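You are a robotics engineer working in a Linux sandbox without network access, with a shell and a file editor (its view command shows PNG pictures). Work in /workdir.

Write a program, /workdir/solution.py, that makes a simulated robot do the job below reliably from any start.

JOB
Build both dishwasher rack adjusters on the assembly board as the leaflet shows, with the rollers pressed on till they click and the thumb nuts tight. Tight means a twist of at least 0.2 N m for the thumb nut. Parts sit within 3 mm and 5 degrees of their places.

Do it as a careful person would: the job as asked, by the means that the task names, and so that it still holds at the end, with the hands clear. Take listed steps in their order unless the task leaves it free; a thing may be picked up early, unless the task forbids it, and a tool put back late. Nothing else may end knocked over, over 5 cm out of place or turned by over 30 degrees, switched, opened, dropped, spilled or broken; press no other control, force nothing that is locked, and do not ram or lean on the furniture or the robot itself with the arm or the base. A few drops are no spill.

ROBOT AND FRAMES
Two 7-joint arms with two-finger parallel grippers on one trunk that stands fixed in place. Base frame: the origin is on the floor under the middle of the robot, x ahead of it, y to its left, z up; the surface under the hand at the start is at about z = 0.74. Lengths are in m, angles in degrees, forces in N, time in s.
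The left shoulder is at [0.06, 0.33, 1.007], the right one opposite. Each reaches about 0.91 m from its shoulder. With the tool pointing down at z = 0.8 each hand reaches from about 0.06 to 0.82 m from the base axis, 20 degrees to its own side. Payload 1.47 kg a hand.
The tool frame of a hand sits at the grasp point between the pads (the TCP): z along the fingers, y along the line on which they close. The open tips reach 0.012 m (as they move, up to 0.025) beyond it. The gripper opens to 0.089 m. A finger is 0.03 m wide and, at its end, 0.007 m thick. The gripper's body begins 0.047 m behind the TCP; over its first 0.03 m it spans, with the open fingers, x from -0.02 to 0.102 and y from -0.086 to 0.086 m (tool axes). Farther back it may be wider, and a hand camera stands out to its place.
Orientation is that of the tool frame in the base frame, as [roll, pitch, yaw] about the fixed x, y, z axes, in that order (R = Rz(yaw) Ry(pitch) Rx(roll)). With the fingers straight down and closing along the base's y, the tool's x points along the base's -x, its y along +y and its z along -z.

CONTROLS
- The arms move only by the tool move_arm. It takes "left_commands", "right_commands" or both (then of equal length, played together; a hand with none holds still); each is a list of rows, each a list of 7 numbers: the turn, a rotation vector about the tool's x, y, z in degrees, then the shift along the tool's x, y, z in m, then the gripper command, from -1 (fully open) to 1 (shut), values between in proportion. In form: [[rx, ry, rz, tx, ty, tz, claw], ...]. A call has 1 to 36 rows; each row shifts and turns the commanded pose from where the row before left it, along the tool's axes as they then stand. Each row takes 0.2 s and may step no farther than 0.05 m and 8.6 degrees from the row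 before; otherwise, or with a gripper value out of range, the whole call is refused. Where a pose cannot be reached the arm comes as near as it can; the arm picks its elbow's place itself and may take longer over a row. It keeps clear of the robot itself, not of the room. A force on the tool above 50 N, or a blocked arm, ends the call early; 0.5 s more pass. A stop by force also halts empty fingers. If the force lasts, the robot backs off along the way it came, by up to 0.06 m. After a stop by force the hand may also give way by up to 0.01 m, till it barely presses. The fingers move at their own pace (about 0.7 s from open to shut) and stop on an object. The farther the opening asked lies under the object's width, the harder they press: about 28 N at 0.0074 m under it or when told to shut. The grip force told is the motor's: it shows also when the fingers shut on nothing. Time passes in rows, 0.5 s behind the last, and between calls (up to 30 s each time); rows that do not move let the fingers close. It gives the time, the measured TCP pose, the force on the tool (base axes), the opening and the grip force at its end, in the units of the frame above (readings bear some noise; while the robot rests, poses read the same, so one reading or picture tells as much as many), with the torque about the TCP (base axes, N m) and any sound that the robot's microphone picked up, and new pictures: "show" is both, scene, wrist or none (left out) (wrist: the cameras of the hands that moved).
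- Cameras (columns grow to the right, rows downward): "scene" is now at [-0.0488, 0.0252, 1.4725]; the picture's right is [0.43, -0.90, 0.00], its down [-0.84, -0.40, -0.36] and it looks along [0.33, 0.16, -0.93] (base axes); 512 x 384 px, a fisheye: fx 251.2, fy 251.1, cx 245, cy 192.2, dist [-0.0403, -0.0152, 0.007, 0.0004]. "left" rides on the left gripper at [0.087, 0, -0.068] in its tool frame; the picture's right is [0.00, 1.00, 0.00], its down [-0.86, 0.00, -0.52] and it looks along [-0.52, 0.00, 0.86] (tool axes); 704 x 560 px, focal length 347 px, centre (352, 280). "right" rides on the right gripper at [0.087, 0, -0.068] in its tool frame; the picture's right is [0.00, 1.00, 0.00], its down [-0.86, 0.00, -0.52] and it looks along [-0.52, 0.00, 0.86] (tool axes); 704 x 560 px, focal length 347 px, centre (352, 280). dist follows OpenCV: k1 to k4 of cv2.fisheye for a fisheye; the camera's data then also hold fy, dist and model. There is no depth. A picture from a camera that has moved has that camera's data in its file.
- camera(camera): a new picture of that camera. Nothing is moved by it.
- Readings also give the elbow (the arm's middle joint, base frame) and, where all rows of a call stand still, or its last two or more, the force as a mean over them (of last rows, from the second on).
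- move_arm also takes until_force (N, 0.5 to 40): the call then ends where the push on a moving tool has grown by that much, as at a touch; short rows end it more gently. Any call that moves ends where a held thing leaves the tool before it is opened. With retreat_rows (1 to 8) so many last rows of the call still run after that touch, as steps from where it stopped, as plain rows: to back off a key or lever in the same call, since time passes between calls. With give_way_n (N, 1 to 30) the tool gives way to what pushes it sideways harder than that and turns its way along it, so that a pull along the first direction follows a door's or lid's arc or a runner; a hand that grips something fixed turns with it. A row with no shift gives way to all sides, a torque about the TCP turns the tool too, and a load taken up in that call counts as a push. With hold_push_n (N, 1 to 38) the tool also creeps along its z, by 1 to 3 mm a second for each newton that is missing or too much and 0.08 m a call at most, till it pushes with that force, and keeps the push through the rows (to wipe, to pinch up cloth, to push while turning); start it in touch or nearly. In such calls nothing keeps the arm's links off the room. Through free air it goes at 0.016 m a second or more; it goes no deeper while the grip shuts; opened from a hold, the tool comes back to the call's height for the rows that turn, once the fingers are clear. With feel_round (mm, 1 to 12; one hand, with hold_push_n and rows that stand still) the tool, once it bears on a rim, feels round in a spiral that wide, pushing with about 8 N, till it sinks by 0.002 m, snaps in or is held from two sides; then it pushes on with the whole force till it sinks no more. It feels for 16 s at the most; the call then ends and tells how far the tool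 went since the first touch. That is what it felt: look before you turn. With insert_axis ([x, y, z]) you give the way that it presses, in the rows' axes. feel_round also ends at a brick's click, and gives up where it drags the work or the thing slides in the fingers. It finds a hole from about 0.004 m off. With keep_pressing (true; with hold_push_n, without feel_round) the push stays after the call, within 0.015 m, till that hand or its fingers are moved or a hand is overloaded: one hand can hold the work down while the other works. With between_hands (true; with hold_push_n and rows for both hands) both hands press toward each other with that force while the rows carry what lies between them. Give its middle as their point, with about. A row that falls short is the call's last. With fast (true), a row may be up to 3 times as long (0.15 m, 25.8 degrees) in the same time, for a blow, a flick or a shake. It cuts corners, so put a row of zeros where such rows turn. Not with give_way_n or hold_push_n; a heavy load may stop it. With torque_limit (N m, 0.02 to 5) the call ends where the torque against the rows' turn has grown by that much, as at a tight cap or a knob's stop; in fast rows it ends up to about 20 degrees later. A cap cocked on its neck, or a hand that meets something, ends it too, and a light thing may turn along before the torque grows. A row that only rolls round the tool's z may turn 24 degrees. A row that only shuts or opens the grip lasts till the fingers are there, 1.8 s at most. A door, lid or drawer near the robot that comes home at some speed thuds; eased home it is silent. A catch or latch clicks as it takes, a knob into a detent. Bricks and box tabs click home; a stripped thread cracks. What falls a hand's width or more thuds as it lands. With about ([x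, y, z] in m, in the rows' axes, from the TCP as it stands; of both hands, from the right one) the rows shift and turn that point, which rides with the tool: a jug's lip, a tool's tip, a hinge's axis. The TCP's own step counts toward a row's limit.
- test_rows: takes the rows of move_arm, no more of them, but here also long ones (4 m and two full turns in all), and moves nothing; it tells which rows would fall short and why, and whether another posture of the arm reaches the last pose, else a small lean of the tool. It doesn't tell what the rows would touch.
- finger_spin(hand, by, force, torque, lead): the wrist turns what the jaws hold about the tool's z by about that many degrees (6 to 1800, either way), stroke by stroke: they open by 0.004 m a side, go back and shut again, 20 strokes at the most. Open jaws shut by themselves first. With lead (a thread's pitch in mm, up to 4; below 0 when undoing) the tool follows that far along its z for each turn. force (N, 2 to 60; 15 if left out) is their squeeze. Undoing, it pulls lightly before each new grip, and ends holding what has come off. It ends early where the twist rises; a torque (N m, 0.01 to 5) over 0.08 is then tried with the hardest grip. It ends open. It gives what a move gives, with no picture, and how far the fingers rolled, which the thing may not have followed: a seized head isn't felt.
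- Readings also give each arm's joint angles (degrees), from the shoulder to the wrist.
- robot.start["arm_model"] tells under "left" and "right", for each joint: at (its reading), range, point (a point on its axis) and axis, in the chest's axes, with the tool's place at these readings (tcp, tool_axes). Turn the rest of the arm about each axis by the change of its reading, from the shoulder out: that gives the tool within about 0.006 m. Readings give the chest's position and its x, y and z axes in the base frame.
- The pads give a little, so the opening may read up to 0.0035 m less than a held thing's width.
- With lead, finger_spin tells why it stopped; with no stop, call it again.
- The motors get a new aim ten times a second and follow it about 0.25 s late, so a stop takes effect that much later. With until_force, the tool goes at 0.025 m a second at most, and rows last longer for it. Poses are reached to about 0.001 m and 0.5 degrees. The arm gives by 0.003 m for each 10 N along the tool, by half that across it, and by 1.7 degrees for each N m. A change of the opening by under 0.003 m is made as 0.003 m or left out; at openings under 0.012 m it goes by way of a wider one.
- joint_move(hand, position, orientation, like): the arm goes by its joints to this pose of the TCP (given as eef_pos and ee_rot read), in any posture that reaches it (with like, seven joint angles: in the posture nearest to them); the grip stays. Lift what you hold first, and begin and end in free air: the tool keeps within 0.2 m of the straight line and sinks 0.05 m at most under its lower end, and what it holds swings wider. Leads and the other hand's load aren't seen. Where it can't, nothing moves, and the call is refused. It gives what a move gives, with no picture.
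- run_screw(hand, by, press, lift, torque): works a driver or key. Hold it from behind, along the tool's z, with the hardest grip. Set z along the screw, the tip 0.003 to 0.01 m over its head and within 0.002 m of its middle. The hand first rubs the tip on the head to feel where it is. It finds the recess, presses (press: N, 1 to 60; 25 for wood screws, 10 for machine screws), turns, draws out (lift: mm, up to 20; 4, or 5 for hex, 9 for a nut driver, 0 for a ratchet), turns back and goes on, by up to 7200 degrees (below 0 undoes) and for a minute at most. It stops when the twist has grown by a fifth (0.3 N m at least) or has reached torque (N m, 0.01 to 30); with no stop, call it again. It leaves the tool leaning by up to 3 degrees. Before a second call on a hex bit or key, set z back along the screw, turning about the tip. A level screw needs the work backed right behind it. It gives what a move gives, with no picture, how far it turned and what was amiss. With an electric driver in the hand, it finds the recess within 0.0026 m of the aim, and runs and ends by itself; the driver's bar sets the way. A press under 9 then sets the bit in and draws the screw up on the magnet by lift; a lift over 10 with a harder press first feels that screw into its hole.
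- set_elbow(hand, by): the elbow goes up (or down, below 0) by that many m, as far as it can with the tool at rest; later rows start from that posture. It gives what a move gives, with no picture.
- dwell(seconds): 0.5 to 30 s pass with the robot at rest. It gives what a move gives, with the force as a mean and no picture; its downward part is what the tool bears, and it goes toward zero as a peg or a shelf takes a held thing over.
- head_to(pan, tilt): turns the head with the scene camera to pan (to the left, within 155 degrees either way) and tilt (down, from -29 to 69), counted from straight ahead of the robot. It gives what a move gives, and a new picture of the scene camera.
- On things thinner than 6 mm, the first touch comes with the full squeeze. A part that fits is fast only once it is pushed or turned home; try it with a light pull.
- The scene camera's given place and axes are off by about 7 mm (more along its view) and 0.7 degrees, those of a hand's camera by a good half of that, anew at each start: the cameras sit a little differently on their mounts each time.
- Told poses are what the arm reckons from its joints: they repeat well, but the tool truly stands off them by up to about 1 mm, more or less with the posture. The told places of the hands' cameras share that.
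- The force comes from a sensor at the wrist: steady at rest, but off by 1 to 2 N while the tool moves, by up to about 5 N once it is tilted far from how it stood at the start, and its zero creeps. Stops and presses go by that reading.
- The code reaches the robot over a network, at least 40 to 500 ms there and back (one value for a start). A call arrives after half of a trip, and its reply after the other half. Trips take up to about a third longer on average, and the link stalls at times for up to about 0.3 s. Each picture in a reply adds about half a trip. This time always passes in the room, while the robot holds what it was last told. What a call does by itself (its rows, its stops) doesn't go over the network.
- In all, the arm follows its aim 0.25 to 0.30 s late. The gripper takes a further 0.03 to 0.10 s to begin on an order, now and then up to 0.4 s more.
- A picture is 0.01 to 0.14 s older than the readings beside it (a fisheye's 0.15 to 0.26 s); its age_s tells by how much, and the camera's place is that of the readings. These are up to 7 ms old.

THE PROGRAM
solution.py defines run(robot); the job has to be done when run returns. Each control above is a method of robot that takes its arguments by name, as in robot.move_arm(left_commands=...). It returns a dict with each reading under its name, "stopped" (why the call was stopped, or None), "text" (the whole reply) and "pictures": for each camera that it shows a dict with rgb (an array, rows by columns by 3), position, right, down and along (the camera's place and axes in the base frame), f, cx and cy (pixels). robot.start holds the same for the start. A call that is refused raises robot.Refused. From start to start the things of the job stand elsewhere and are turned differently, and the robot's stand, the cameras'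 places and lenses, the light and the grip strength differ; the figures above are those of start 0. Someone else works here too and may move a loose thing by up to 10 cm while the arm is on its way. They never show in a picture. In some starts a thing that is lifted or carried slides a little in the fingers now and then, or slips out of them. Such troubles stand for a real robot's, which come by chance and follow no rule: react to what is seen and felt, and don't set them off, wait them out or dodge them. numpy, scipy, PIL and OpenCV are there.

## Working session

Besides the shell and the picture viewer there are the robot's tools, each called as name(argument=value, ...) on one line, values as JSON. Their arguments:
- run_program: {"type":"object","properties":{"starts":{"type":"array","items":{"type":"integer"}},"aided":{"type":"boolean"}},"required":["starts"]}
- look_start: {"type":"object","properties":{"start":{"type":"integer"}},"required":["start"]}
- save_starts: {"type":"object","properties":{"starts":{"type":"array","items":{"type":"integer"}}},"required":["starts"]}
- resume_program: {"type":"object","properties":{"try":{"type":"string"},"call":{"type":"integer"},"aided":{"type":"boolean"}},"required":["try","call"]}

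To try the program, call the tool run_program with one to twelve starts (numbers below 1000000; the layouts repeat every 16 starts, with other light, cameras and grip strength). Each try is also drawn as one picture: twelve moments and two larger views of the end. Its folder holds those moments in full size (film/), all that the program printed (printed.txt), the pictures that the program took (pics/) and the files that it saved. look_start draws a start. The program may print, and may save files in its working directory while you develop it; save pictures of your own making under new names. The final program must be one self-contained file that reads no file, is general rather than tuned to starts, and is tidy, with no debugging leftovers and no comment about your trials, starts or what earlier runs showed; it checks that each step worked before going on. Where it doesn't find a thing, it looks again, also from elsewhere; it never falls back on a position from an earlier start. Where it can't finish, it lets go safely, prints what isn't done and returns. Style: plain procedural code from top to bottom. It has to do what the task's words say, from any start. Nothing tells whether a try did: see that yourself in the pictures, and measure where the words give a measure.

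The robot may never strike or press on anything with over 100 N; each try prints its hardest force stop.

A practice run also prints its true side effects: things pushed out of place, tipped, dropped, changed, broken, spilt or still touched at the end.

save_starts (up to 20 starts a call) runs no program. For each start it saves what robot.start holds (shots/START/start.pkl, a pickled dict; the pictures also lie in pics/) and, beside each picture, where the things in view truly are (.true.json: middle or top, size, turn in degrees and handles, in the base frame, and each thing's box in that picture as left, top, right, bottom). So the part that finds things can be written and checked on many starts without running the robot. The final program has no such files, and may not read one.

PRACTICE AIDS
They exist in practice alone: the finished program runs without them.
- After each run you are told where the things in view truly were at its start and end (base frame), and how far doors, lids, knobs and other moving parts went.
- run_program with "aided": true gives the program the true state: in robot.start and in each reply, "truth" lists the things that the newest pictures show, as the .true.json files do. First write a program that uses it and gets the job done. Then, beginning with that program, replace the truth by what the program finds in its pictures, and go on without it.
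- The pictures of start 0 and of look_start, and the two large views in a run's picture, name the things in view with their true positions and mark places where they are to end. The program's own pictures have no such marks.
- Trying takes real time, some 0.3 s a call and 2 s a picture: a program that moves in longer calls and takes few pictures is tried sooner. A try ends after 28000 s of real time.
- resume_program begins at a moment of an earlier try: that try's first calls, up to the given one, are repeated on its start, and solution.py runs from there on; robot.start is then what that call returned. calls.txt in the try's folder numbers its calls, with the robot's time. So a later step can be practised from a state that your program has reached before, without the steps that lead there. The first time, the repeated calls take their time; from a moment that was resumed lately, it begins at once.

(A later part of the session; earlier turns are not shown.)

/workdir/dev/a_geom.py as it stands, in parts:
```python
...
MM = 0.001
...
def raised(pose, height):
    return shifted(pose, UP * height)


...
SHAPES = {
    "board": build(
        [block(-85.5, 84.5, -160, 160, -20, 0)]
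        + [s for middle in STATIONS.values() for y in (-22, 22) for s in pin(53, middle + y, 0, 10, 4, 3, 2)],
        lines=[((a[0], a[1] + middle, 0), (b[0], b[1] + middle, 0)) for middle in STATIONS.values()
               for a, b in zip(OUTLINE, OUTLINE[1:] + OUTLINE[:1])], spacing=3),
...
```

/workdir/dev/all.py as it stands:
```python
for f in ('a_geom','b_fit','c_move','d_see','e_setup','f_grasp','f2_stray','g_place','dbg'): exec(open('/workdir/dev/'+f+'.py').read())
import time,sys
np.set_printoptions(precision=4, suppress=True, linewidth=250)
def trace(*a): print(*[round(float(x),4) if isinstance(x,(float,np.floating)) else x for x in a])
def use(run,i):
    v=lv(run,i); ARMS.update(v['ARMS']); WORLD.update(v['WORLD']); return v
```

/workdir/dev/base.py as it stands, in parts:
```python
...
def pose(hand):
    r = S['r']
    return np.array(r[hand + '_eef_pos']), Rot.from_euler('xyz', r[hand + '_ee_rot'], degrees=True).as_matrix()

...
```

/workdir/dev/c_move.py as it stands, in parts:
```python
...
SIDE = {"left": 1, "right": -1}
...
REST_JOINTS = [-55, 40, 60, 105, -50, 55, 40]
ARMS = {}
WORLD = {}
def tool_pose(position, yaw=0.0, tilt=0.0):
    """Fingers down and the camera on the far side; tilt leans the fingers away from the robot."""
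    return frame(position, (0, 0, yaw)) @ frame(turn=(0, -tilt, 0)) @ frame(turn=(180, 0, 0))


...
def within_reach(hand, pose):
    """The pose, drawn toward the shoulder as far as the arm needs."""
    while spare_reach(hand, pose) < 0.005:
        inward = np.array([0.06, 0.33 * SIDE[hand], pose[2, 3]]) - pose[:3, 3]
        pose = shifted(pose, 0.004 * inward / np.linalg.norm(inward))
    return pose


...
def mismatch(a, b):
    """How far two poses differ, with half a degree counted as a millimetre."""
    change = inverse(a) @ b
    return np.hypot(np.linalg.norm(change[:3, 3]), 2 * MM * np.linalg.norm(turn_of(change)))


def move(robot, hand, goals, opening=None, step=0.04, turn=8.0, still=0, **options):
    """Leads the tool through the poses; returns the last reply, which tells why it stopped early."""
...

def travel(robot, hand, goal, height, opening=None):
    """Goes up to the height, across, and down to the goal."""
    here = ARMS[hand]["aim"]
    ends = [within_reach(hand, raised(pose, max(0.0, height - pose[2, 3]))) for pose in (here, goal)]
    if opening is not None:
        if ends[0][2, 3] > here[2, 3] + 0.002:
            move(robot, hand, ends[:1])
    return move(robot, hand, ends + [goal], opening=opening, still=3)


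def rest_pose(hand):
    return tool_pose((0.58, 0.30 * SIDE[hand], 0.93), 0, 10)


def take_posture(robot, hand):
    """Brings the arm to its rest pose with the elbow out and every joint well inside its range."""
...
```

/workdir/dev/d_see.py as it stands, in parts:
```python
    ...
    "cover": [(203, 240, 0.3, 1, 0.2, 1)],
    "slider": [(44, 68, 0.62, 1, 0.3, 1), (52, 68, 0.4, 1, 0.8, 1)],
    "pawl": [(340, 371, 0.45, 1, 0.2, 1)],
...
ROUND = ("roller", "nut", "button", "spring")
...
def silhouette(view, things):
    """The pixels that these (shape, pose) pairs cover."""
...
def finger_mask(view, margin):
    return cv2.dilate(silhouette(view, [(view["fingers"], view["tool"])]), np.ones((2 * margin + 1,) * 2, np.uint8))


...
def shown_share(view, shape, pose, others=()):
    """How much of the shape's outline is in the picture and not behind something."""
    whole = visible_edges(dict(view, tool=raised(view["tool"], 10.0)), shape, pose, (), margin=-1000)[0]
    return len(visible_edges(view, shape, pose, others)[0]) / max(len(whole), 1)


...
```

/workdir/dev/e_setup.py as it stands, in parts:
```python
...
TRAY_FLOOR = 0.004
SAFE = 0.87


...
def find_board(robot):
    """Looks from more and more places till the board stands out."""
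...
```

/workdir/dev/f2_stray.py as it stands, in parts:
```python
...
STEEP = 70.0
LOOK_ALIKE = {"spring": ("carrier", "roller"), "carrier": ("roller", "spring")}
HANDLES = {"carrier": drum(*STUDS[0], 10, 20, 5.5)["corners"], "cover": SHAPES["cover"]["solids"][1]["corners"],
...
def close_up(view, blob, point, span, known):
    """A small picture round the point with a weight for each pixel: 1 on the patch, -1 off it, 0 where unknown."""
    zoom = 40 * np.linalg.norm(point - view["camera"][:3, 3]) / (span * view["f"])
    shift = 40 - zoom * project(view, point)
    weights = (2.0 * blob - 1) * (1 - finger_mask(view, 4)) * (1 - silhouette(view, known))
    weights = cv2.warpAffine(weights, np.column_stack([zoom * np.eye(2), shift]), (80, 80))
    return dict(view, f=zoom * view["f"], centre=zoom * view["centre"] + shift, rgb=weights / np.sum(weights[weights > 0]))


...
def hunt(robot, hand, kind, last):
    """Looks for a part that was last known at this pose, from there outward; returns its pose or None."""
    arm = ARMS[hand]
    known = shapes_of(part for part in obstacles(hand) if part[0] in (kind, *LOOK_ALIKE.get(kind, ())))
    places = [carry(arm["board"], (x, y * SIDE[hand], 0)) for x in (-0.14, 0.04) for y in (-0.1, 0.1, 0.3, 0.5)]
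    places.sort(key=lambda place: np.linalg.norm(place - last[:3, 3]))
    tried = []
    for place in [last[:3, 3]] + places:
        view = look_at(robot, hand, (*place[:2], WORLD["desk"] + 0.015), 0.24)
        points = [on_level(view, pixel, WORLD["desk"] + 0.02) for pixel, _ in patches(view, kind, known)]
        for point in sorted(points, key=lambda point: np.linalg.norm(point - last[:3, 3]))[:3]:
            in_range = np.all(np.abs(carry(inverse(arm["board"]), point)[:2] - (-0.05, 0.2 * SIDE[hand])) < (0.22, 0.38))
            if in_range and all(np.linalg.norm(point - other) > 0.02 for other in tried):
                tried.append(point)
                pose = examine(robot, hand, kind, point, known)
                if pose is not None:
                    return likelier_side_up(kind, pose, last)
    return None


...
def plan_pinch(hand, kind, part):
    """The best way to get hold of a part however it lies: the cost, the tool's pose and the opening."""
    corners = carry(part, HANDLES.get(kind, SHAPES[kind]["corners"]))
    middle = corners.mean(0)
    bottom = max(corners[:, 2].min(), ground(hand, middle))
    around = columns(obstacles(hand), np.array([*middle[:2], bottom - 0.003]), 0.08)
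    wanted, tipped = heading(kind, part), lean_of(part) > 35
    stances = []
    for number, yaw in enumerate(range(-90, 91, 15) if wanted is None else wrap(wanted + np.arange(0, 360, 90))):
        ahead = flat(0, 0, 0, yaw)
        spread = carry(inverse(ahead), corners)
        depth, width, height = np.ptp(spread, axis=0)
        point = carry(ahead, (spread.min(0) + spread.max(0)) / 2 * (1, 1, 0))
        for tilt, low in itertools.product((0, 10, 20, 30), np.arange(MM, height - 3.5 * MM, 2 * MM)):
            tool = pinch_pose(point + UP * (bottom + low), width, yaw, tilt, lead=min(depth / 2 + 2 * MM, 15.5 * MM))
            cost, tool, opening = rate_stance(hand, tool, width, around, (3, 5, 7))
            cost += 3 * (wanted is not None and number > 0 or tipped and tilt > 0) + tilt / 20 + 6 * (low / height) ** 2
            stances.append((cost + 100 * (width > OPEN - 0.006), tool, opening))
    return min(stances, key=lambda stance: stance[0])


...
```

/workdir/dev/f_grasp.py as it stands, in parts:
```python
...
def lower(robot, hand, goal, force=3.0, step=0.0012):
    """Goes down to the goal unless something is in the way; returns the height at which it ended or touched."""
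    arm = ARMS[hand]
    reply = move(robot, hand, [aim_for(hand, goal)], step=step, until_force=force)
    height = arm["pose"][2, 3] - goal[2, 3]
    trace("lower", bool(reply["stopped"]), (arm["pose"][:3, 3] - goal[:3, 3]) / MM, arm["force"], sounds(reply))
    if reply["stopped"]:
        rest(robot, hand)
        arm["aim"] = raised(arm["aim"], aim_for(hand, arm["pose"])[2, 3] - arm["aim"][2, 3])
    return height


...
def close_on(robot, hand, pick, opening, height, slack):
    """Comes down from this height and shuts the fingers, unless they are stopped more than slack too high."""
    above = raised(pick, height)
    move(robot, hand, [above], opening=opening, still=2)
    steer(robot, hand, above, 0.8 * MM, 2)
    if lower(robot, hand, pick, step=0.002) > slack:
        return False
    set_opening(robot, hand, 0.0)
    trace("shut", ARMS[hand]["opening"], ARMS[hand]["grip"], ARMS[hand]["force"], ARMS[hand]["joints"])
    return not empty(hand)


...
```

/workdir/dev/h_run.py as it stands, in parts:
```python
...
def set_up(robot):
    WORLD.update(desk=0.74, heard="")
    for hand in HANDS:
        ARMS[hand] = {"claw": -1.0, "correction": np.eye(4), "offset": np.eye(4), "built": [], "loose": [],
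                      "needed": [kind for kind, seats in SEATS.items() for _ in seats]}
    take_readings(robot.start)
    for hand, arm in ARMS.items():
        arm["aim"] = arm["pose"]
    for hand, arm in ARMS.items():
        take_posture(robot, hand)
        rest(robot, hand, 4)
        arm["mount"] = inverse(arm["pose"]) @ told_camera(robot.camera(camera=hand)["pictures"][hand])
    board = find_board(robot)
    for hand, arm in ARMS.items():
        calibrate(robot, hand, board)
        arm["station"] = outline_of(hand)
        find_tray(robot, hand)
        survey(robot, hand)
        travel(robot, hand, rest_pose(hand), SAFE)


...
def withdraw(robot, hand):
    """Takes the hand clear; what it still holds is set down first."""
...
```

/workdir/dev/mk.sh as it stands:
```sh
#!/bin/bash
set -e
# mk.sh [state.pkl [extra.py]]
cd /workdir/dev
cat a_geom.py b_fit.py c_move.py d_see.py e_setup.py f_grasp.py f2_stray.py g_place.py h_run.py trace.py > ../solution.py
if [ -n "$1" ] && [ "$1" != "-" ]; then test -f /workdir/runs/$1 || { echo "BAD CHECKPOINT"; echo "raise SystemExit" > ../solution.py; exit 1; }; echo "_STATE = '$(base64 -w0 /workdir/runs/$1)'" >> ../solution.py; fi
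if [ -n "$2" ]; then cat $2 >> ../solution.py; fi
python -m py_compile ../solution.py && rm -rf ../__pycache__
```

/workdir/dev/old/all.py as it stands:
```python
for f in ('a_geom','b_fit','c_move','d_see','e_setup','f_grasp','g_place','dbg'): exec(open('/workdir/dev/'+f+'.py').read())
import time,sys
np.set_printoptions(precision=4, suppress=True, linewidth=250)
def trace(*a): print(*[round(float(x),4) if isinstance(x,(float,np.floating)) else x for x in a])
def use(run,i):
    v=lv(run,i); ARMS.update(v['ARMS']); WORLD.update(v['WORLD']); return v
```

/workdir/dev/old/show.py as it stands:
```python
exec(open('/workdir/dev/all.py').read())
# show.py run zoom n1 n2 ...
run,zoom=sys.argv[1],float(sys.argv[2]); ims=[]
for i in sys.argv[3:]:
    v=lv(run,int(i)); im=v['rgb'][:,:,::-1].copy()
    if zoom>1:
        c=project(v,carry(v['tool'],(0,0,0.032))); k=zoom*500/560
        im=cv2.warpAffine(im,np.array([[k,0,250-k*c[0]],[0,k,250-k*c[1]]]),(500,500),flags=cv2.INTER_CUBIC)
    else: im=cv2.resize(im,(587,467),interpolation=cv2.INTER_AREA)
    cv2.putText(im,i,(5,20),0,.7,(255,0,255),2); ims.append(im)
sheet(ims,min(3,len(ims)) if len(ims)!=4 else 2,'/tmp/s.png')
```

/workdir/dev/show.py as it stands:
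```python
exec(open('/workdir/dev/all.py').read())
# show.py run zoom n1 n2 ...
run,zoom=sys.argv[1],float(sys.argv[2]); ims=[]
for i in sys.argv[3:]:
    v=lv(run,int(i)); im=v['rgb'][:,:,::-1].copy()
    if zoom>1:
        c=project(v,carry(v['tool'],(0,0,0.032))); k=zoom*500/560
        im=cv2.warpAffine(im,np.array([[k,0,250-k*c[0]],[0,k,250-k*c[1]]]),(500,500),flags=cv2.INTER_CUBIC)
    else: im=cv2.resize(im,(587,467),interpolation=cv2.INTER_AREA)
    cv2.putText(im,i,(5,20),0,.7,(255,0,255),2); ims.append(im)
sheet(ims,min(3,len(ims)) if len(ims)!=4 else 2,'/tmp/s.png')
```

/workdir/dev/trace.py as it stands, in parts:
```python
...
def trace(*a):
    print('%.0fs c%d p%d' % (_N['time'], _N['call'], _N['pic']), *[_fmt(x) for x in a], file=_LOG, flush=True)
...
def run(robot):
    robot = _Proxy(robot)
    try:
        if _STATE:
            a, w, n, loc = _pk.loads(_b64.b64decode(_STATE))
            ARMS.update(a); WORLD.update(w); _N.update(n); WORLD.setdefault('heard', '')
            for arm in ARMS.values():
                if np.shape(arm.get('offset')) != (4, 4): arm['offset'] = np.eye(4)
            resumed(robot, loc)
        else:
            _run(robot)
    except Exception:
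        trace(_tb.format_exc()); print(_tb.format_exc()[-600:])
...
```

```bash
cd /workdir/runs; f(){ awk -v a=$2 -v b=$3 '/^## c/{n=substr($2,2)+0} n>=a&&n<=b' $1/replies.txt | grep -E "^## c|$4_eef_pos|$4_ee_rot|$4_joint|stopped|out of reach|heard|joint_move|posture|note" | cut -c1-260; }; f 023_start6 267 288 right; echo; echo START10;  f 023_start10 86 94 right
```

```text
## c267 move_arm {'right_commands': 17} 
right_eef_pos: [0.5779, -0.3346, 0.7952]
right_ee_rot: [179.5, -70.2, 0.5]
right_joint angles: [18.7, 51.9, -19.7, 142.9, 0.6, -82.3, 16.4]
## c268 move_arm {'right_commands': 13, 'until_force': 3.0} 
right_eef_pos: [0.578, -0.3346, 0.7867]
right_ee_rot: [179.5, -70.2, 0.5]
right_joint angles: [18.4, 53.7, -19.2, 141.8, 1.0, -83.1, 16.5]
stopped in row 11 (right hand): the force on the tool changed by as much as was asked; the commanded pose now lies on the row's line, as far along as the tool got
## c269 move_arm {'right_commands': 1} 
right_eef_pos: [0.5781, -0.3346, 0.7868]
right_ee_rot: [179.3, -69.7, 0.7]
right_joint angles: [18.5, 53.2, -19.4, 142.1, 0.8, -82.3, 16.4]
## c270 move_arm {'right_commands': 1} 
right_eef_pos: [0.5781, -0.3346, 0.7868]
right_ee_rot: [179.3, -69.7, 0.7]
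right_joint angles: [18.5, 53.2, -19.4, 142.1, 0.8, -82.3, 16.4]
## c271 move_arm {'right_commands': 6} 
right_eef_pos: [0.5778, -0.3335, 0.8368]
right_ee_rot: [179.3, -69.7, 0.7]
right_joint angles: [20.0, 41.8, -21.6, 147.9, -1.7, -77.0, 14.7]
## c272 move_arm {'right_commands': 13} 
right_eef_pos: [0.5798, -0.3, 0.929]
right_ee_rot: [180.0, -10.1, 0.1]
right_joint angles: [44.7, 6.9, -42.2, 120.3, 5.9, 44.6, -0.9]
## c273 joint_move {'hand': 'right', 'position': [0.58, -0.3, 0.93], 'orientation': [180.0, -10.000000000000002, 0.0], 'like': [-55, 40, 60, 105, -50, 55, 40]} 
right_eef_pos: [0.5801, -0.3002, 0.9301]
right_ee_rot: [-179.7, -10.0, -0.1]
right_joint angles: [-70.9, 25.0, 81.0, 118.3, -33.5, 51.5, 26.9]
## c274 move_arm {'right_commands': 7} 
right_eef_pos: [0.5422, -0.3379, 0.9044]
right_ee_rot: [179.6, -19.9, 0.0]
right_joint angles: [-99.4, 22.1, 98.6, 137.1, -42.1, 32.1, 29.5]
## c275 camera {'camera': 'right'} 
## c276 move_arm {'right_commands': 10} 
right_eef_pos: [0.5366, -0.3423, 0.81]
right_ee_rot: [179.5, -44.8, 0.2]
right_joint angles: [-126.5, -41.1, 114.2, 152.2, -37.5, -51.4, 50.1]
## c277 camera {'camera': 'right'} 
## c278 move_arm {'right_commands': 2} 
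right_eef_pos: [0.5364, -0.3421, 0.8705]
right_ee_rot: [179.4, -44.8, 0.2]
right_joint angles: [-113.2, -24.7, 97.7, 153.4, -48.2, -37.2, 49.7]
## c279 move_arm {'right_commands': 15} 
right_eef_pos: [0.6057, -0.3669, 0.8486]
right_ee_rot: [179.9, -4.8, 70.1]
right_joint angles: [-163.3, -64.6, 120.6, 59.8, -123.0, -80.5, 76.6]
## c280 camera {'camera': 'right'} 
## c281 move_arm {'right_commands': 1} 
right_eef_pos: [0.6055, -0.3668, 0.87]
right_ee_rot: [179.9, -4.8, 70.1]
right_joint angles: [-164.4, -62.9, 121.7, 57.3, -125.3, -82.4, 78.5]
## c282 move_arm {'right_commands': 23} 
right_eef_pos: [0.6034, -0.3292, 0.8697]
right_ee_rot: [179.8, -5.2, -33.0]
right_joint angles: [-147.6, -81.8, 82.3, 68.9, -94.9, -94.9, 175.6]
right hand out of reach, approached as far as the arm can: row 15 (row 15: joint 6, 7 at its end (1 is at the shoulder); short by 0.003 m and 6.0 degrees)
## c283 camera {'camera': 'right'} 
## c284 move_arm {'right_commands': 15} 
right_eef_pos: [0.6026, -0.3292, 0.8699]
right_ee_rot: [179.9, -5.1, -33.0]
right_joint angles: [-147.4, -81.7, 82.4, 69.5, -94.9, -94.9, 175.2]
right hand out of reach, approached as far as the arm can: row 2 (row 2: joint 6, 7 at its end (1 is at the shoulder); short by 0.002 m and 7.0 degrees)
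## c285 move_arm {'right_commands': 11} 
right_eef_pos: [0.6028, -0.3302, 0.8692]
right_ee_rot: [-179.8, -5.5, -33.5]
right_joint angles: [-147.0, -81.7, 82.4, 70.5, -94.7, -94.4, 175.1]
right hand out of reach, approached as far as the arm can: row 1 (row 1: joint 6, 7 at its end (1 is at the shoulder); short by 0.01 m and 7.0 degrees)
## c286 move_arm {'right_commands': 11} 
right_eef_pos: [0.6016, -0.3301, 0.8688]
right_ee_rot: [-179.8, -5.5, -34.0]
right_joint angles: [-146.7, -81.8, 82.3, 71.0, -94.7, -94.4, 175.3]
right hand out of reach, approached as far as the arm can: row 1 (row 1: joint 6, 7 at its end (1 is at the shoulder); short by 0.009 m and 6.0 degrees)
## c287 move_arm {'right_commands': 11} 
right_eef_pos: [0.6005, -0.3307, 0.8678]
right_ee_rot: [-179.8, -5.5, -34.0]
right_joint angles: [-146.4, -81.9, 82.4, 71.7, -94.7, -94.3, 175.0]
right hand out of reach, approached as far as the arm can: row 1 (row 1: joint 6, 7 at its end (1 is at the shoulder); short by 0.009 m and 6.0 degrees)
## c288 move_arm {'right_commands': 36, 'until_force': 3.0} 
right_eef_pos: [0.5912, -0.3371, 0.8548]
right_ee_rot: [-178.1, -6.0, -39.6]
right_joint angles: [-143.9, -85.1, 80.1, 79.7, -90.6, -94.7, 175.5]
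right hand out of reach, approached as far as the arm can: row 12 (row 12: joint 6, 7 at its end (1 is at the shoulder); short by 0.003 m and 2.0 degrees)

START10
## c86 move_arm {'right_commands': 15} 
right_eef_pos: [0.6843, 0.0177, 0.8503]
right_ee_rot: [-179.9, -5.1, 69.7]
right_joint angles: [7.7, 64.8, 48.0, 50.1, -40.8, 74.4, -27.0]
## c87 camera {'camera': 'right'} 
## c88 move_arm {'right_commands': 1} 
right_eef_pos: [0.6813, 0.0155, 0.8702]
right_ee_rot: [-179.9, -5.2, 69.7]
right_joint angles: [7.2, 62.6, 48.4, 50.9, -39.9, 75.8, -27.0]
## c89 move_arm {'right_commands': 23} 
right_eef_pos: [0.6428, 0.0437, 0.8498]
right_ee_rot: [-179.8, -4.8, -70.2]
right_joint angles: [22.1, 58.0, 25.8, 51.8, -27.2, 76.1, 114.3]
## c90 camera {'camera': 'right'} 
## c91 move_arm {'right_commands': 1} 
right_eef_pos: [0.6399, 0.0416, 0.8704]
right_ee_rot: [-179.8, -4.8, -70.2]
right_joint angles: [22.0, 55.9, 25.9, 52.1, -26.5, 77.7, 114.0]
## c92 move_arm {'right_commands': 14} 
right_eef_pos: [0.5696, 0.1785, 0.8894]
right_ee_rot: [-179.2, -13.9, -22.2]
right_joint angles: [35.9, 57.7, 29.7, 48.6, -39.3, 75.8, 83.5]
right hand out of reach, approached as far as the arm can: row 10 (row 10: the arm would meet the other arm; short by 0.028 m and 8.0 degrees)
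stopped in row 10 (left hand): the force on the tool passed its limit at 55 N (the readings are from after the stop) (hand on the other arm); the commanded pose is now the measured one
## c93 camera {'camera': 'right'} 
## c94 move_arm {'right_commands': 14} 
right_eef_pos: [0.6945, -0.1446, 0.9166]
right_ee_rot: [178.7, -21.7, 1.6]
right_joint angles: [-12.3, 31.4, 36.5, 95.8, -38.3, 42.6, 40.6]
```

```bash
cd /workdir/runs; f(){ awk -v a=$2 -v b=$3 '/^## c/{n=substr($2,2)+0} n>=a&&n<=b' $1/replies.txt | grep -E "^## c|$4_eef_pos|$4_ee_rot|$4_joint|stopped|out of reach|heard|joint_move|posture|note" | cut -c1-260; }; f 023_start10 172 177 right; sed -n '/c172 p58 exam/,$p' 023_start10/trace.txt | grep -v candidate | head -8 | cut -c1-200; sed -n '/c64 p20/,/c126 p46/p' 023_start10/trace.txt | grep -v candidate | cut -c1-300
```

```text
## c172 camera {'camera': 'right'} 
## c173 move_arm {'right_commands': 10} 
right_eef_pos: [0.6058, -0.2326, 0.8706]
right_ee_rot: [-179.8, -5.2, -19.9]
right_joint angles: [-140.3, -81.1, 83.5, 63.6, -94.5, -94.6, 175.2]
right hand out of reach, approached as far as the arm can: row 2 (row 2: joint 6, 7 at its end (1 is at the shoulder); short by 0.005 m and 6.0 degrees)
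## c174 move_arm {'right_commands': 6} 
right_eef_pos: [0.6058, -0.2325, 0.8684]
right_ee_rot: [-179.8, -5.2, -20.4]
right_joint angles: [-140.3, -81.3, 83.5, 63.7, -94.5, -94.4, 175.6]
right hand out of reach, approached as far as the arm can: row 1 (row 1: joint 6, 7 at its end (1 is at the shoulder); short by 0.018 m and 6.0 degrees)
## c175 move_arm {'right_commands': 9} 
right_eef_pos: [0.6049, -0.234, 0.8673]
right_ee_rot: [-179.8, -5.2, -20.5]
right_joint angles: [-140.0, -81.4, 83.6, 64.5, -94.5, -94.3, 175.1]
right hand out of reach, approached as far as the arm can: row 1 (row 1: joint 6, 7 at its end (1 is at the shoulder); short by 0.008 m and 3.0 degrees)
## c176 move_arm {'right_commands': 9} 
right_eef_pos: [0.6049, -0.2339, 0.8662]
right_ee_rot: [-179.4, -4.9, -21.0]
right_joint angles: [-140.3, -81.4, 83.8, 64.4, -94.2, -94.4, 175.5]
right hand out of reach, approached as far as the arm can: row 1 (row 1: joint 6, 7 at its end (1 is at the shoulder); short by 0.008 m and 3.0 degrees)
## c177 move_arm {'right_commands': 36, 'until_force': 3.0} 
right_eef_pos: [0.6021, -0.2386, 0.8544]
right_ee_rot: [-178.8, -5.0, -23.5]
right_joint angles: [-139.0, -83.4, 82.7, 68.5, -91.9, -94.3, 175.5]
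right hand out of reach, approached as far as the arm can: row 9 (row 9: joint 6, 7 at its end (1 is at the shoulder); short by 0.003 m and 1.0 degrees)
297s c172 p58 examined spring 3 1.136 [0.6170 -0.2372 0.7580] [0.6156 -0.2389 0.7659] 158.1 66.76
297s c172 p58 pinch spring 3.96 0 -45 0.02852 [0.6224 -0.2427 0.7835]
304s c175 p58   steer [17.51 -8.71 -70.95] [2.67 4.52 -24.49]
305s c176 p58   steer [17.51 -8.81 -69.85] [2.18 4.47 -24.01]
308s c178 p58 ## stopped Traceback (most recent call last):
  File "solution.py", line 1623, in run
    work(robot, to_do)
    ~~~~^^^^^^^^^^^^^^
112s c64 p20 ## dropped slider 0 [0.6786 0.1155 0.8160]
121s c71 p23 examining [0.6717 0.0453 0.7620]
140s c82 p27 examining [0.6921 0.0441 0.7620]
154s c90 p30 examined slider 2 0.5085 [0.7050 0.0533 0.7470] [0.6906 0.0456 0.7688] 90.37 15.58
162s c92 p30 !! move_arm stopped in row 10 (left hand): the force on the tool passed its limit at 55 N (the readings are from after the stop) (hand on the other arm); the commanded pose is now the measured one []
166s c95 p32 examining [0.6861 0.0651 0.7620]
195s c112 p39 tray right [0.6661 -0.1552 0.7460] 0.05541 0.5353 0.8816
224s c126 p46 survey right 6 [('carrier', 0.7357, -0.1542, 0), ('cover', 0.582, -0.142, 0), ('pawl', 0.7274, -0.2404, 0), ('roller', 0.616, -0.0743, 0), ('nut', 0.5705, -0.2445, 0), ('button', 0.6172, -0.2386, 0), ('spring', 0.6654, -0.2385, 0), ('roller', 0.551, -0.0743, 0), ('nut', 0.5343, -0.2103
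```

```bash
cd /workdir/dev; cat dbg.py; python show.py 023_start10 1 21 22 23 24 25 26
```

```text
import pickle
def load(p): return pickle.load(open(p,'rb'))
def mkview(pic, opening=0.0887, mount=None):
    cam=np.eye(4); cam[:3,:3]=Rotation.from_matrix(np.stack([pic['right'],pic['down'],pic['along']],1)).as_matrix(); cam[:3,3]=pic['position']
    if mount is None:
        mount=np.eye(4); mount[:3,:3]=Rotation.from_matrix(np.array([[0,1,0],[-.8556,0,-.5177],[-.5177,0,.8556]]).T).as_matrix(); mount[:3,3]=[0.0875,0,-0.068]
        mount=mount@frame([0.0009,0.0019,0.00265],[-.17,.04,.1])
    return dict(camera=cam,f=pic['f'],centre=np.array([pic['cx'],pic['cy']]),rgb=pic['rgb'],smooth=cv2.GaussianBlur(pic['rgb'].astype(np.float32),(0,0),0.7),tool=cam@inverse(mount),fingers=fingers(opening))
def overlay(view, items, others=(), size=500, margin=20, crop=True, hull=False):
    px=[visible_edges(view,s,p,others)[1] for s,p in items]
    allp=np.vstack(px) if px else np.zeros((0,2))
    if len(allp)==0 or not crop: c=view['centre'];h=352
    else:
        c=(allp.min(0)+allp.max(0))/2;h=(allp.max(0)-allp.min(0)).max()/2+margin
    k=size/2/h
    M=np.array([[k,0,size/2-k*c[0]],[0,k,size/2-k*c[1]]])
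    im=cv2.warpAffine(view['rgb'][:,:,::-1],M,(size,size),flags=cv2.INTER_CUBIC)
    for j,P in enumerate(px):
        for p in P@M[:,:2].T+M[:,2]: cv2.circle(im,(int(p[0]*16),int(p[1]*16)),16,[(255,0,255),(0,255,0),(0,255,255),(255,255,0)][j%4],-1,cv2.LINE_AA,4)
    if hull:
        for s in view['fingers']['solids']:
            P=project(view,carry(view['tool'],s['corners']))@M[:,:2].T+M[:,2]
            cv2.polylines(im,[cv2.convexHull(P.astype(np.int32))],True,(0,0,255),1)
    return im
def sheet(ims,cols,path):
    ims=list(ims)+[np.zeros_like(ims[0])]*(-len(ims)%cols)
    cv2.imwrite(path,np.vstack([np.hstack(ims[i:i+cols]) for i in range(0,len(ims),cols)]))
def lv(run,i):
    import glob
    d=load(sorted(glob.glob(f'/workdir/runs/{run}*'),key=len)[0]+f'/v{i:03d}.pkl')
    d['rgb']=cv2.imdecode(d['jpg'],1)[:504,:,::-1].copy(); d['smooth']=cv2.GaussianBlur(d['rgb'].astype(np.float32),(0,0),0.7); d['fingers']=fingers(d['opening']); d['hsv']=cv2.cvtColor(d['smooth']/255,cv2.COLOR_RGB2HSV)
    return d
def ex(run,i,kind,hand,show=True):
    """re-runs examine on pictures i-2..i"""
    import __main__ as m
    WORLD.pop('examining',None); vs=[use(run,j) for j in (i-2,i-1,i)]
    it=iter(vs); m.look_at=lambda *a,**k: next(it)
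    v=vs[0]; point=carry(v['camera'],(0,-0.15*.17,.17)); point=on_level(v,project(v,point),WORLD['desk']+.02)
    if 'examining' in WORLD: point=WORLD['examining']
    known=shapes_of(part for part in obstacles(hand) if part[0] in (kind,*LOOK_ALIKE.get(kind,())))
    pose=examine(None,hand,kind,point,known)
    return vs,pose
```

View /tmp/s.png

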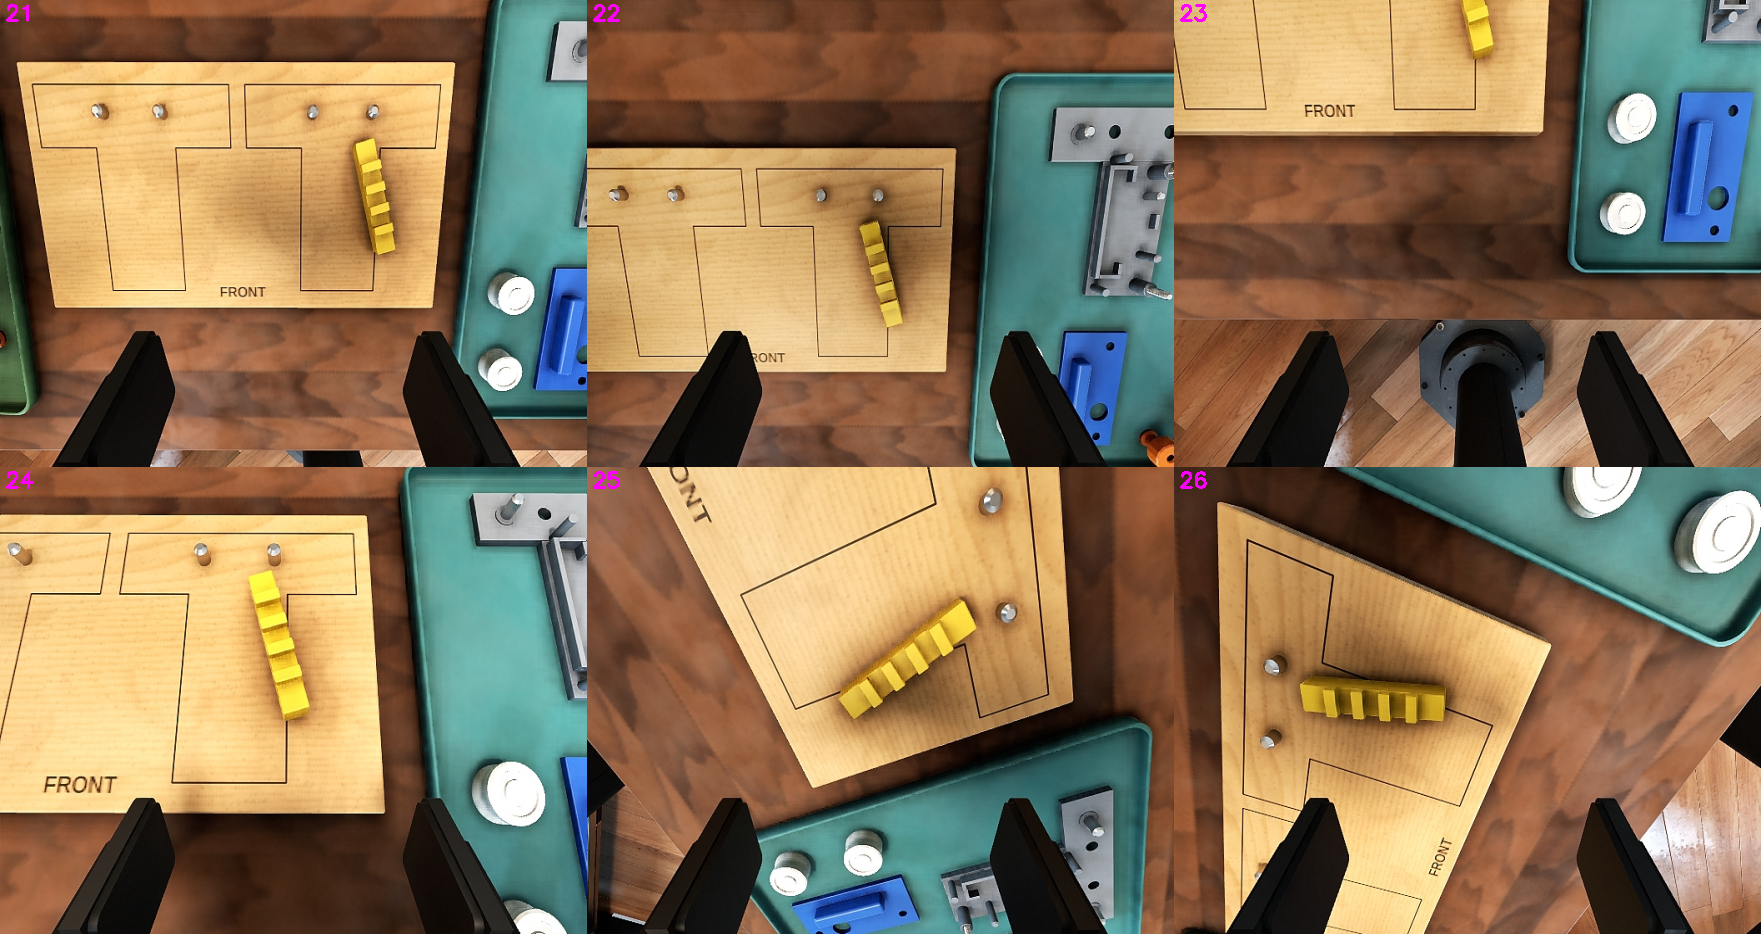

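```bash
cd /workdir/dev; cat > /tmp/a.py <<'E'
exec(open('/workdir/dev/all.py').read())
import glob
for i,pt in ((21,(375,200)),(24,(278,175)),(25,(320,190)),(26,(200,232))):
    v=use('023_start10',i); x,y=[int(c*704/587) for c in pt]
    print(i,'slider',np.percentile(v['hsv'][y-6:y+6,x-6:x+6].reshape(-1,3),[10,50,90],axis=0).round(2).tolist())
    m=silhouette(v,[(SHAPES['board'],ARMS['right']['board'])])>0
    print('  board',np.percentile(v['hsv'][m],[10,50,90],axis=0).round(2).tolist())
# statistics across runs: loose parts on the tray and board
for run in sorted(glob.glob('/workdir/runs/02[23]_*'))+sorted(glob.glob('/workdir/runs/018_*')):
    name=run.split('/')[-1]
    out=[]
    try:
        w=use(name,19)
    except Exception as e: continue
    for hand,pics in (('left',range(8,12)),('right',range(16,20))):
        for kind in ('slider',):
            px=[]
            for i in pics:
                v=lv(name,i)
                for k,p in ARMS[hand]['loose']:
                    if k==kind and shown_share(v,SHAPES[k],p)>0.8:
                        m=cv2.erode(silhouette(v,[(SHAPES[k],p)]),np.ones((3,3),np.uint8))>0; px.append(v['hsv'][m])
            if px: out.append((hand,kind,np.percentile(np.vstack(px),[10,50,90],axis=0).T.round(2).tolist()))
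    v=lv(name,3); m=silhouette(v,[(SHAPES['board'],ARMS['left']['board'])])>finger_mask(v,4)
    print(name,'board',np.percentile(v['hsv'][m],[10,50,95],axis=0).T.round(2).tolist())
    for o in out: print('    ',o)
E
python /tmp/a.py | sed 's/\([0-9]\.[0-9][0-9]\)[0-9]*/\1/g'
```

```text
21 slider [[38.31, 0.79, 0.58], [40.57, 0.81, 0.68], [41.85, 0.9, 0.75]]
  board [[31.59, 0.44, 0.72], [36.25, 0.5, 0.93], [38.78, 0.58, 0.99]]
24 slider [[40.28, 0.8, 0.69], [45.04, 0.83, 0.92], [49.04, 0.92, 0.99]]
  board [[34.57, 0.39, 0.87], [38.97, 0.45, 0.99], [43.37, 0.56, 1.0]]
25 slider [[30.72, 0.71, 0.29], [39.69, 0.78, 0.68], [41.87, 0.83, 0.79]]
  board [[30.73, 0.37, 0.65], [36.5, 0.47, 0.94], [37.83, 0.61, 0.99]]
26 slider [[28.03, 0.63, 0.35], [28.94, 0.68, 0.46], [29.57, 0.71, 0.57]]
  board [[29.4, 0.36, 0.21], [34.04, 0.53, 0.8], [43.09, 0.64, 0.99]]
022_start1 board [[28.88, 33.35, 49.35], [0.27, 0.48, 0.57], [0.73, 0.9, 1.0]]
     ('left', 'slider', [[47.03, 50.44, 55.64], [0.65, 0.72, 0.85], [0.34, 0.99, 1.0]])
     ('right', 'slider', [[51.3, 55.95, 60.39], [0.44, 0.54, 0.73], [0.28, 0.96, 1.0]])
022_start11 board [[32.15, 37.0, 41.46], [0.34, 0.44, 0.6], [0.82, 0.96, 1.0]]
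     ('left', 'slider', [[47.35, 57.98, 60.19], [0.54, 0.58, 0.85], [0.32, 1.0, 1.0]])
     ('right', 'slider', [[50.17, 53.42, 56.03], [0.49, 0.59, 0.73], [0.3, 0.93, 0.95]])
022_start3 board [[32.97, 40.78, 53.47], [0.25, 0.39, 0.61], [0.74, 0.97, 1.0]]
     ('left', 'slider', [[49.07, 59.72, 60.36], [0.54, 0.59, 0.81], [0.32, 0.99, 1.0]])
     ('right', 'slider', [[53.17, 59.97, 60.88], [0.4, 0.52, 0.75], [0.26, 0.99, 1.0]])
022_start5 board [[30.42, 38.48, 41.69], [0.38, 0.52, 0.67], [0.41, 0.73, 0.87]]
     ('left', 'slider', [[46.54, 49.11, 51.75], [0.69, 0.76, 0.81], [0.35, 0.75, 0.84]])
     ('right', 'slider', [[52.8, 55.94, 59.37], [0.46, 0.56, 0.77], [0.27, 0.99, 1.0]])
023_start1 board [[28.88, 33.24, 49.42], [0.27, 0.48, 0.57], [0.73, 0.9, 1.0]]
     ('left', 'slider', [[46.91, 50.71, 53.94], [0.65, 0.72, 0.86], [0.33, 0.99, 1.0]])
     ('right', 'slider', [[51.86, 56.04, 60.44], [0.43, 0.54, 0.73], [0.27, 0.96, 1.0]])
023_start10 board [[31.16, 36.84, 41.75], [0.41, 0.49, 0.62], [0.7, 0.95, 1.0]]
     ('left', 'slider', [[43.04, 44.5, 46.82], [0.76, 0.82, 0.9], [0.3, 0.76, 0.91]])
     ('right', 'slider', [[47.59, 54.01, 60.35], [0.49, 0.63, 0.82], [0.34, 0.94, 1.0]])
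023_start12 board [[34.74, 40.18, 43.74], [0.31, 0.39, 0.57], [0.79, 0.95, 1.0]]
     ('left', 'slider', [[48.81, 57.83, 60.07], [0.55, 0.61, 0.86], [0.32, 0.99, 1.0]])
     ('right', 'slider', [[49.2, 52.37, 54.8], [0.48, 0.59, 0.76], [0.25, 0.91, 0.95]])
023_start15 board [[33.02, 37.15, 38.47], [0.36, 0.44, 0.58], [0.79, 0.93, 0.99]]
     ('left', 'slider', [[47.03, 50.33, 53.53], [0.62, 0.67, 0.86], [0.31, 0.99, 1.0]])
     ('right', 'slider', [[52.78, 56.95, 60.33], [0.44, 0.55, 0.73], [0.28, 0.99, 1.0]])
023_start6 board [[29.83, 37.71, 39.7], [0.39, 0.48, 0.67], [0.57, 0.91, 1.0]]
     ('left', 'slider', [[45.29, 49.35, 54.16], [0.67, 0.74, 0.87], [0.29, 0.98, 1.0]])
     ('right', 'slider', [[48.04, 51.9, 54.08], [0.47, 0.59, 0.79], [0.28, 0.98, 0.99]])
023_start9 board [[28.88, 32.22, 35.63], [0.46, 0.52, 0.63], [0.56, 0.8, 0.89]]
     ('left', 'slider', [[42.13, 43.68, 46.54], [0.75, 0.83, 0.88], [0.2, 0.77, 0.86]])
     ('right', 'slider', [[50.53, 51.88, 54.54], [0.58, 0.67, 0.82], [0.24, 0.94, 0.96]])
018_start0 board [[31.92, 38.86, 40.78], [0.38, 0.46, 0.61], [0.59, 0.85, 0.93]]
     ('left', 'slider', [[46.6, 50.44, 52.12], [0.7, 0.79, 0.85], [0.29, 0.88, 0.97]])
     ('right', 'slider', [[51.68, 58.69, 60.54], [0.46, 0.57, 0.78], [0.28, 0.99, 1.0]])
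018_start1 board [[28.88, 33.38, 49.37], [0.27, 0.48, 0.57], [0.73, 0.9, 1.0]]
     ('left', 'slider', [[46.79, 50.33, 53.69], [0.66, 0.72, 0.85], [0.34, 0.99, 1.0]])
     ('right', 'slider', [[51.56, 55.98, 60.47], [0.44, 0.54, 0.74], [0.27, 0.96, 1.0]])
018_start10 board [[31.14, 36.84, 41.78], [0.41, 0.49, 0.62], [0.7, 0.95, 1.0]]
     ('left', 'slider', [[42.71, 44.2, 46.82], [0.76, 0.82, 0.91], [0.29, 0.76, 0.91]])
     ('right', 'slider', [[52.38, 59.98, 60.65], [0.46, 0.57, 0.76], [0.29, 1.0, 1.0]])
018_start11 board [[32.16, 37.01, 41.45], [0.34, 0.44, 0.6], [0.82, 0.96, 1.0]]
     ('left', 'slider', [[47.71, 58.28, 60.18], [0.54, 0.58, 0.86], [0.33, 1.0, 1.0]])
     ('right', 'slider', [[50.42, 53.46, 56.0], [0.48, 0.59, 0.72], [0.3, 0.93, 0.95]])
018_start13 board [[29.46, 37.2, 38.91], [0.4, 0.49, 0.68], [0.67, 0.9, 0.99]]
     ('left', 'slider', [[43.06, 46.88, 52.67], [0.7, 0.77, 0.89], [0.33, 0.93, 1.0]])
     ('right', 'slider', [[53.48, 57.76, 61.81], [0.48, 0.59, 0.75], [0.27, 0.9, 0.95]])
018_start14 board [[31.58, 35.54, 36.82], [0.36, 0.45, 0.61], [0.72, 0.86, 0.93]]
     ('left', 'slider', [[45.54, 53.15, 55.79], [0.57, 0.63, 0.87], [0.31, 0.97, 1.0]])
     ('right', 'slider', [[55.9, 60.04, 63.5], [0.4, 0.52, 0.7], [0.29, 0.97, 1.0]])
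018_start2 board [[29.41, 34.94, 36.85], [0.34, 0.42, 0.63], [0.49, 0.87, 0.97]]
     ('left', 'slider', [[42.88, 44.86, 48.82], [0.71, 0.81, 0.87], [0.17, 0.62, 0.8]])
     ('right', 'slider', [[50.58, 51.98, 57.31], [0.46, 0.58, 0.75], [0.22, 0.98, 1.0]])
018_start3 board [[32.99, 40.77, 53.57], [0.25, 0.39, 0.61], [0.74, 0.97, 1.0]]
     ('left', 'slider', [[48.32, 59.73, 60.36], [0.53, 0.59, 0.81], [0.35, 0.99, 1.0]])
     ('right', 'slider', [[54.31, 60.0, 61.34], [0.38, 0.5, 0.74], [0.26, 0.99, 1.0]])
018_start4 board [[33.13, 42.42, 55.93], [0.25, 0.37, 0.57], [0.78, 0.99, 1.0]]
     ('left', 'slider', [[50.99, 55.74, 60.18], [0.54, 0.65, 0.82], [0.29, 0.99, 1.0]])
     ('right', 'slider', [[53.0, 55.35, 60.95], [0.46, 0.57, 0.76], [0.22, 0.99, 1.0]])
018_start5 board [[29.49, 38.32, 41.86], [0.38, 0.52, 0.69], [0.35, 0.65, 0.78]]
     ('left', 'slider', [[46.73, 49.12, 51.7], [0.69, 0.76, 0.81], [0.35, 0.76, 0.88]])
     ('right', 'slider', [[52.21, 55.1, 58.69], [0.46, 0.57, 0.76], [0.26, 0.95, 0.99]])
018_start7 board [[31.71, 36.33, 43.28], [0.38, 0.48, 0.63], [0.72, 0.95, 1.0]]
     ('left', 'slider', [[44.79, 48.12, 56.82], [0.64, 0.72, 0.83], [0.33, 0.9, 1.0]])
     ('right', 'slider', [[52.52, 59.89, 60.59], [0.45, 0.57, 0.77], [0.31, 1.0, 1.0]])
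018_start8 board [[28.97, 43.01, 46.9], [0.32, 0.43, 0.64], [0.43, 0.83, 0.92]]
     ('left', 'slider', [[49.24, 53.18, 55.49], [0.6, 0.65, 0.85], [0.28, 0.88, 0.96]])
     ('right', 'slider', [[49.82, 52.9, 56.24], [0.51, 0.61, 0.8], [0.2, 0.88, 0.94]])
```

```bash
cd /workdir/dev; mkdir -p old/v23; cp ?_*.py f2_stray.py old/v23/; python - <<'E'
import re
def sub(f,a,b,n=1):
    s=open(f).read(); assert s.count(a)>=1,(f,a); open(f,'w').write(s.replace(a,b) if n==0 else s.replace(a,b,n))
sub('c_move.py','''        if reply["stopped"]:
            break
    return reply
''','''        if reply["stopped"] or astray:
            break
    return reply
''')
sub('c_move.py','''def travel(robot, hand, goal, height, opening=None):
    """Goes up to the height, across, and down to the goal."""
    here = ARMS[hand]["aim"]
    ends = [within_reach(hand, raised(pose, max(0.0, height - pose[2, 3]))) for pose in (here, goal)]
    if opening is not None:
        if ends[0][2, 3] > here[2, 3] + 0.002:
            move(robot, hand, ends[:1])
    return move(robot, hand, ends + [goal], opening=opening, still=3)


def rest_pose(hand):
    return tool_pose((0.58, 0.30 * SIDE[hand], 0.93), 0, 10)
''','''def aloft(hand, pose, height):
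    return within_reach(hand, raised(pose, max(0.0, height - pose[2, 3])))


def arrived(hand, goal):
    return mismatch(goal, ARMS[hand]["pose"]) < 0.008


def travel(robot, hand, goal, opening=None):
    """Takes the empty hand up, across, and down to the goal; the arm changes its posture where that is in the way."""
    arm = ARMS[hand]
    for stuck in (False, True):
        if stuck or arm["joints"][5] < WRIST_BENT:
            move(robot, hand, [aloft(hand, arm["aim"], REST_HEIGHT)])
            take_posture(robot, hand)
        if opening is not None and arm["aim"][2, 3] < SAFE - 0.002:
            move(robot, hand, [aloft(hand, arm["aim"], SAFE)])
        move(robot, hand, [aloft(hand, arm["aim"], SAFE), aloft(hand, goal, SAFE), goal], opening=opening, still=3)
        if arrived(hand, goal):
            return
        trace("## not arrived", mismatch(goal, arm["pose"]), arm["joints"])


def rest_pose(hand):
    return tool_pose((0.58, WORLD["middle"] + 0.33 * SIDE[hand], REST_HEIGHT), 0, 10)
''')
sub('c_move.py','''ARMS = {}''','''WRIST_BENT = 10.0
SAFE = 0.87
REST_HEIGHT = 0.93
ARMS = {}''')
sub('e_setup.py','SAFE = 0.87\n','')
for f in ('e_setup.py','f_grasp.py','f2_stray.py','g_place.py','h_run.py'):
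    s=open(f).read(); s=re.sub(r'(travel\(.*), SAFE',r'\1',s); open(f,'w').write(s)
sub('h_run.py','WORLD.update(desk=0.74, heard="")','WORLD.update(desk=0.74, middle=0.0, heard="")')
sub('h_run.py','''    board = find_board(robot)
    for hand, arm in ARMS.items():
''','''    board = find_board(robot)
    WORLD["middle"] = board[1, 3]
    withdraw(robot, "right")
    for hand, arm in ARMS.items():
''')
sub('f_grasp.py','''    if lower(robot, hand, pick, step=0.002) > slack:''','''    if not arrived(hand, above) or lower(robot, hand, pick, step=0.002) > slack:''')
sub('f2_stray.py','for y in (-0.1, 0.1, 0.3, 0.5)]','for y in (0.04, 0.22, 0.4)]')
sub('f2_stray.py','(-0.05, 0.2 * SIDE[hand])) < (0.22, 0.38))','(-0.05, 0.22 * SIDE[hand])) < (0.22, 0.3))')
sub('f2_stray.py','LOOK_ALIKE = {"spring": ("carrier", "roller"), "carrier": ("roller", "spring")}','LOOK_ALIKE = {"spring": ("carrier", "roller"), "carrier": ("roller", "spring"), "slider": ("nut",), "nut": ("slider",)}')
sub('d_see.py','"slider": [(44, 68, 0.62, 1, 0.3, 1), (52, 68, 0.4, 1, 0.8, 1)],','"slider": [(44, 68, 0.62, 1, 0.3, 1), (36, 68, 0.74, 1, 0.3, 1), (52, 68, 0.4, 1, 0.8, 1)],')
sub('f2_stray.py','rgb=weights / np.sum(weights[weights > 0]))','rgb=weights / (1 + np.sum(weights[weights > 0])))')
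sub('f2_stray.py','''        for tilt, low in itertools.product((0, 10, 20, 30), np.arange(MM, height - 3.5 * MM, 2 * MM)):''','''        highest = height / 2 - MM if kind in ROUND and wanted is not None else height - 3.5 * MM
        for tilt, low in itertools.product((0, 10, 20, 30), np.arange(MM, highest, 2 * MM)):''')
sub('trace.py',"WORLD.setdefault('heard', '')","WORLD.setdefault('heard', ''); WORLD.setdefault('middle', ARMS['left']['board'][1, 3])")
E
grep -n "travel(" *.py | grep -v old | cut -c1-150; ./mk.sh && echo built
```

```text
c_move.py:137:def travel(robot, hand, goal, opening=None):
e_setup.py:35:    travel(robot, hand, viewpoint(hand, target, distance, yaw, tilt), OPEN)
e_setup.py:45:            travel(robot, hand, rest_pose(hand))
f2_stray.py:198:        travel(robot, hand, rest_pose(hand))
f2_stray.py:209:    travel(robot, hand, raised(pick, height + 0.02), opening)
f2_stray.py:248:        travel(robot, hand, raised(plan["pick"], 0.035), min(OPEN, plan["open"] + 0.03))
h_run.py:25:        travel(robot, hand, rest_pose(hand))
h_run.py:55:        travel(robot, hand, rest_pose(hand))
h_run.py:66:        travel(robot, hand, rest_pose(hand))
x1.py:19:        travel(robot,hand,g,SAFE); trace('next',(arm['aim'][:3,3]-arm['pose'][:3,3])/MM); steer(robot,hand,g)
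x3.py:5:    travel(robot, hand, raised(plan["place"], 0.01), SAFE)
z_test.py:16:    travel(robot, 'right', rest_pose('right'), 0.9)
z_test.py:22:            travel(robot, hand, viewpoint(hand, b[:3, 3] + (dx, 0.31 * SIDE[hand], -0.016), 0.22, 0, 25), 0.85)
z_test.py:25:        travel(robot, hand, rest_pose(hand), 0.9)
built
```

```bash
cd /workdir/dev; python - <<'E'
def sub(f,a,b,n=1):
    s=open(f).read(); assert s.count(a)>=1,(f,a); open(f,'w').write(s.replace(a,b) if n==0 else s.replace(a,b,n))
sub('c_move.py','''        move(robot, hand, [aloft(hand, arm["aim"], SAFE), aloft(hand, goal, SAFE), goal], opening=opening, still=3)
        if arrived(hand, goal):''','''        path = [aloft(hand, arm["aim"], SAFE), aloft(hand, goal, SAFE), goal]
        if move(robot, hand, path, opening=opening, still=3)["stopped"] or arrived(hand, goal):''')
E
./mk.sh && echo built
```

```text
built
```

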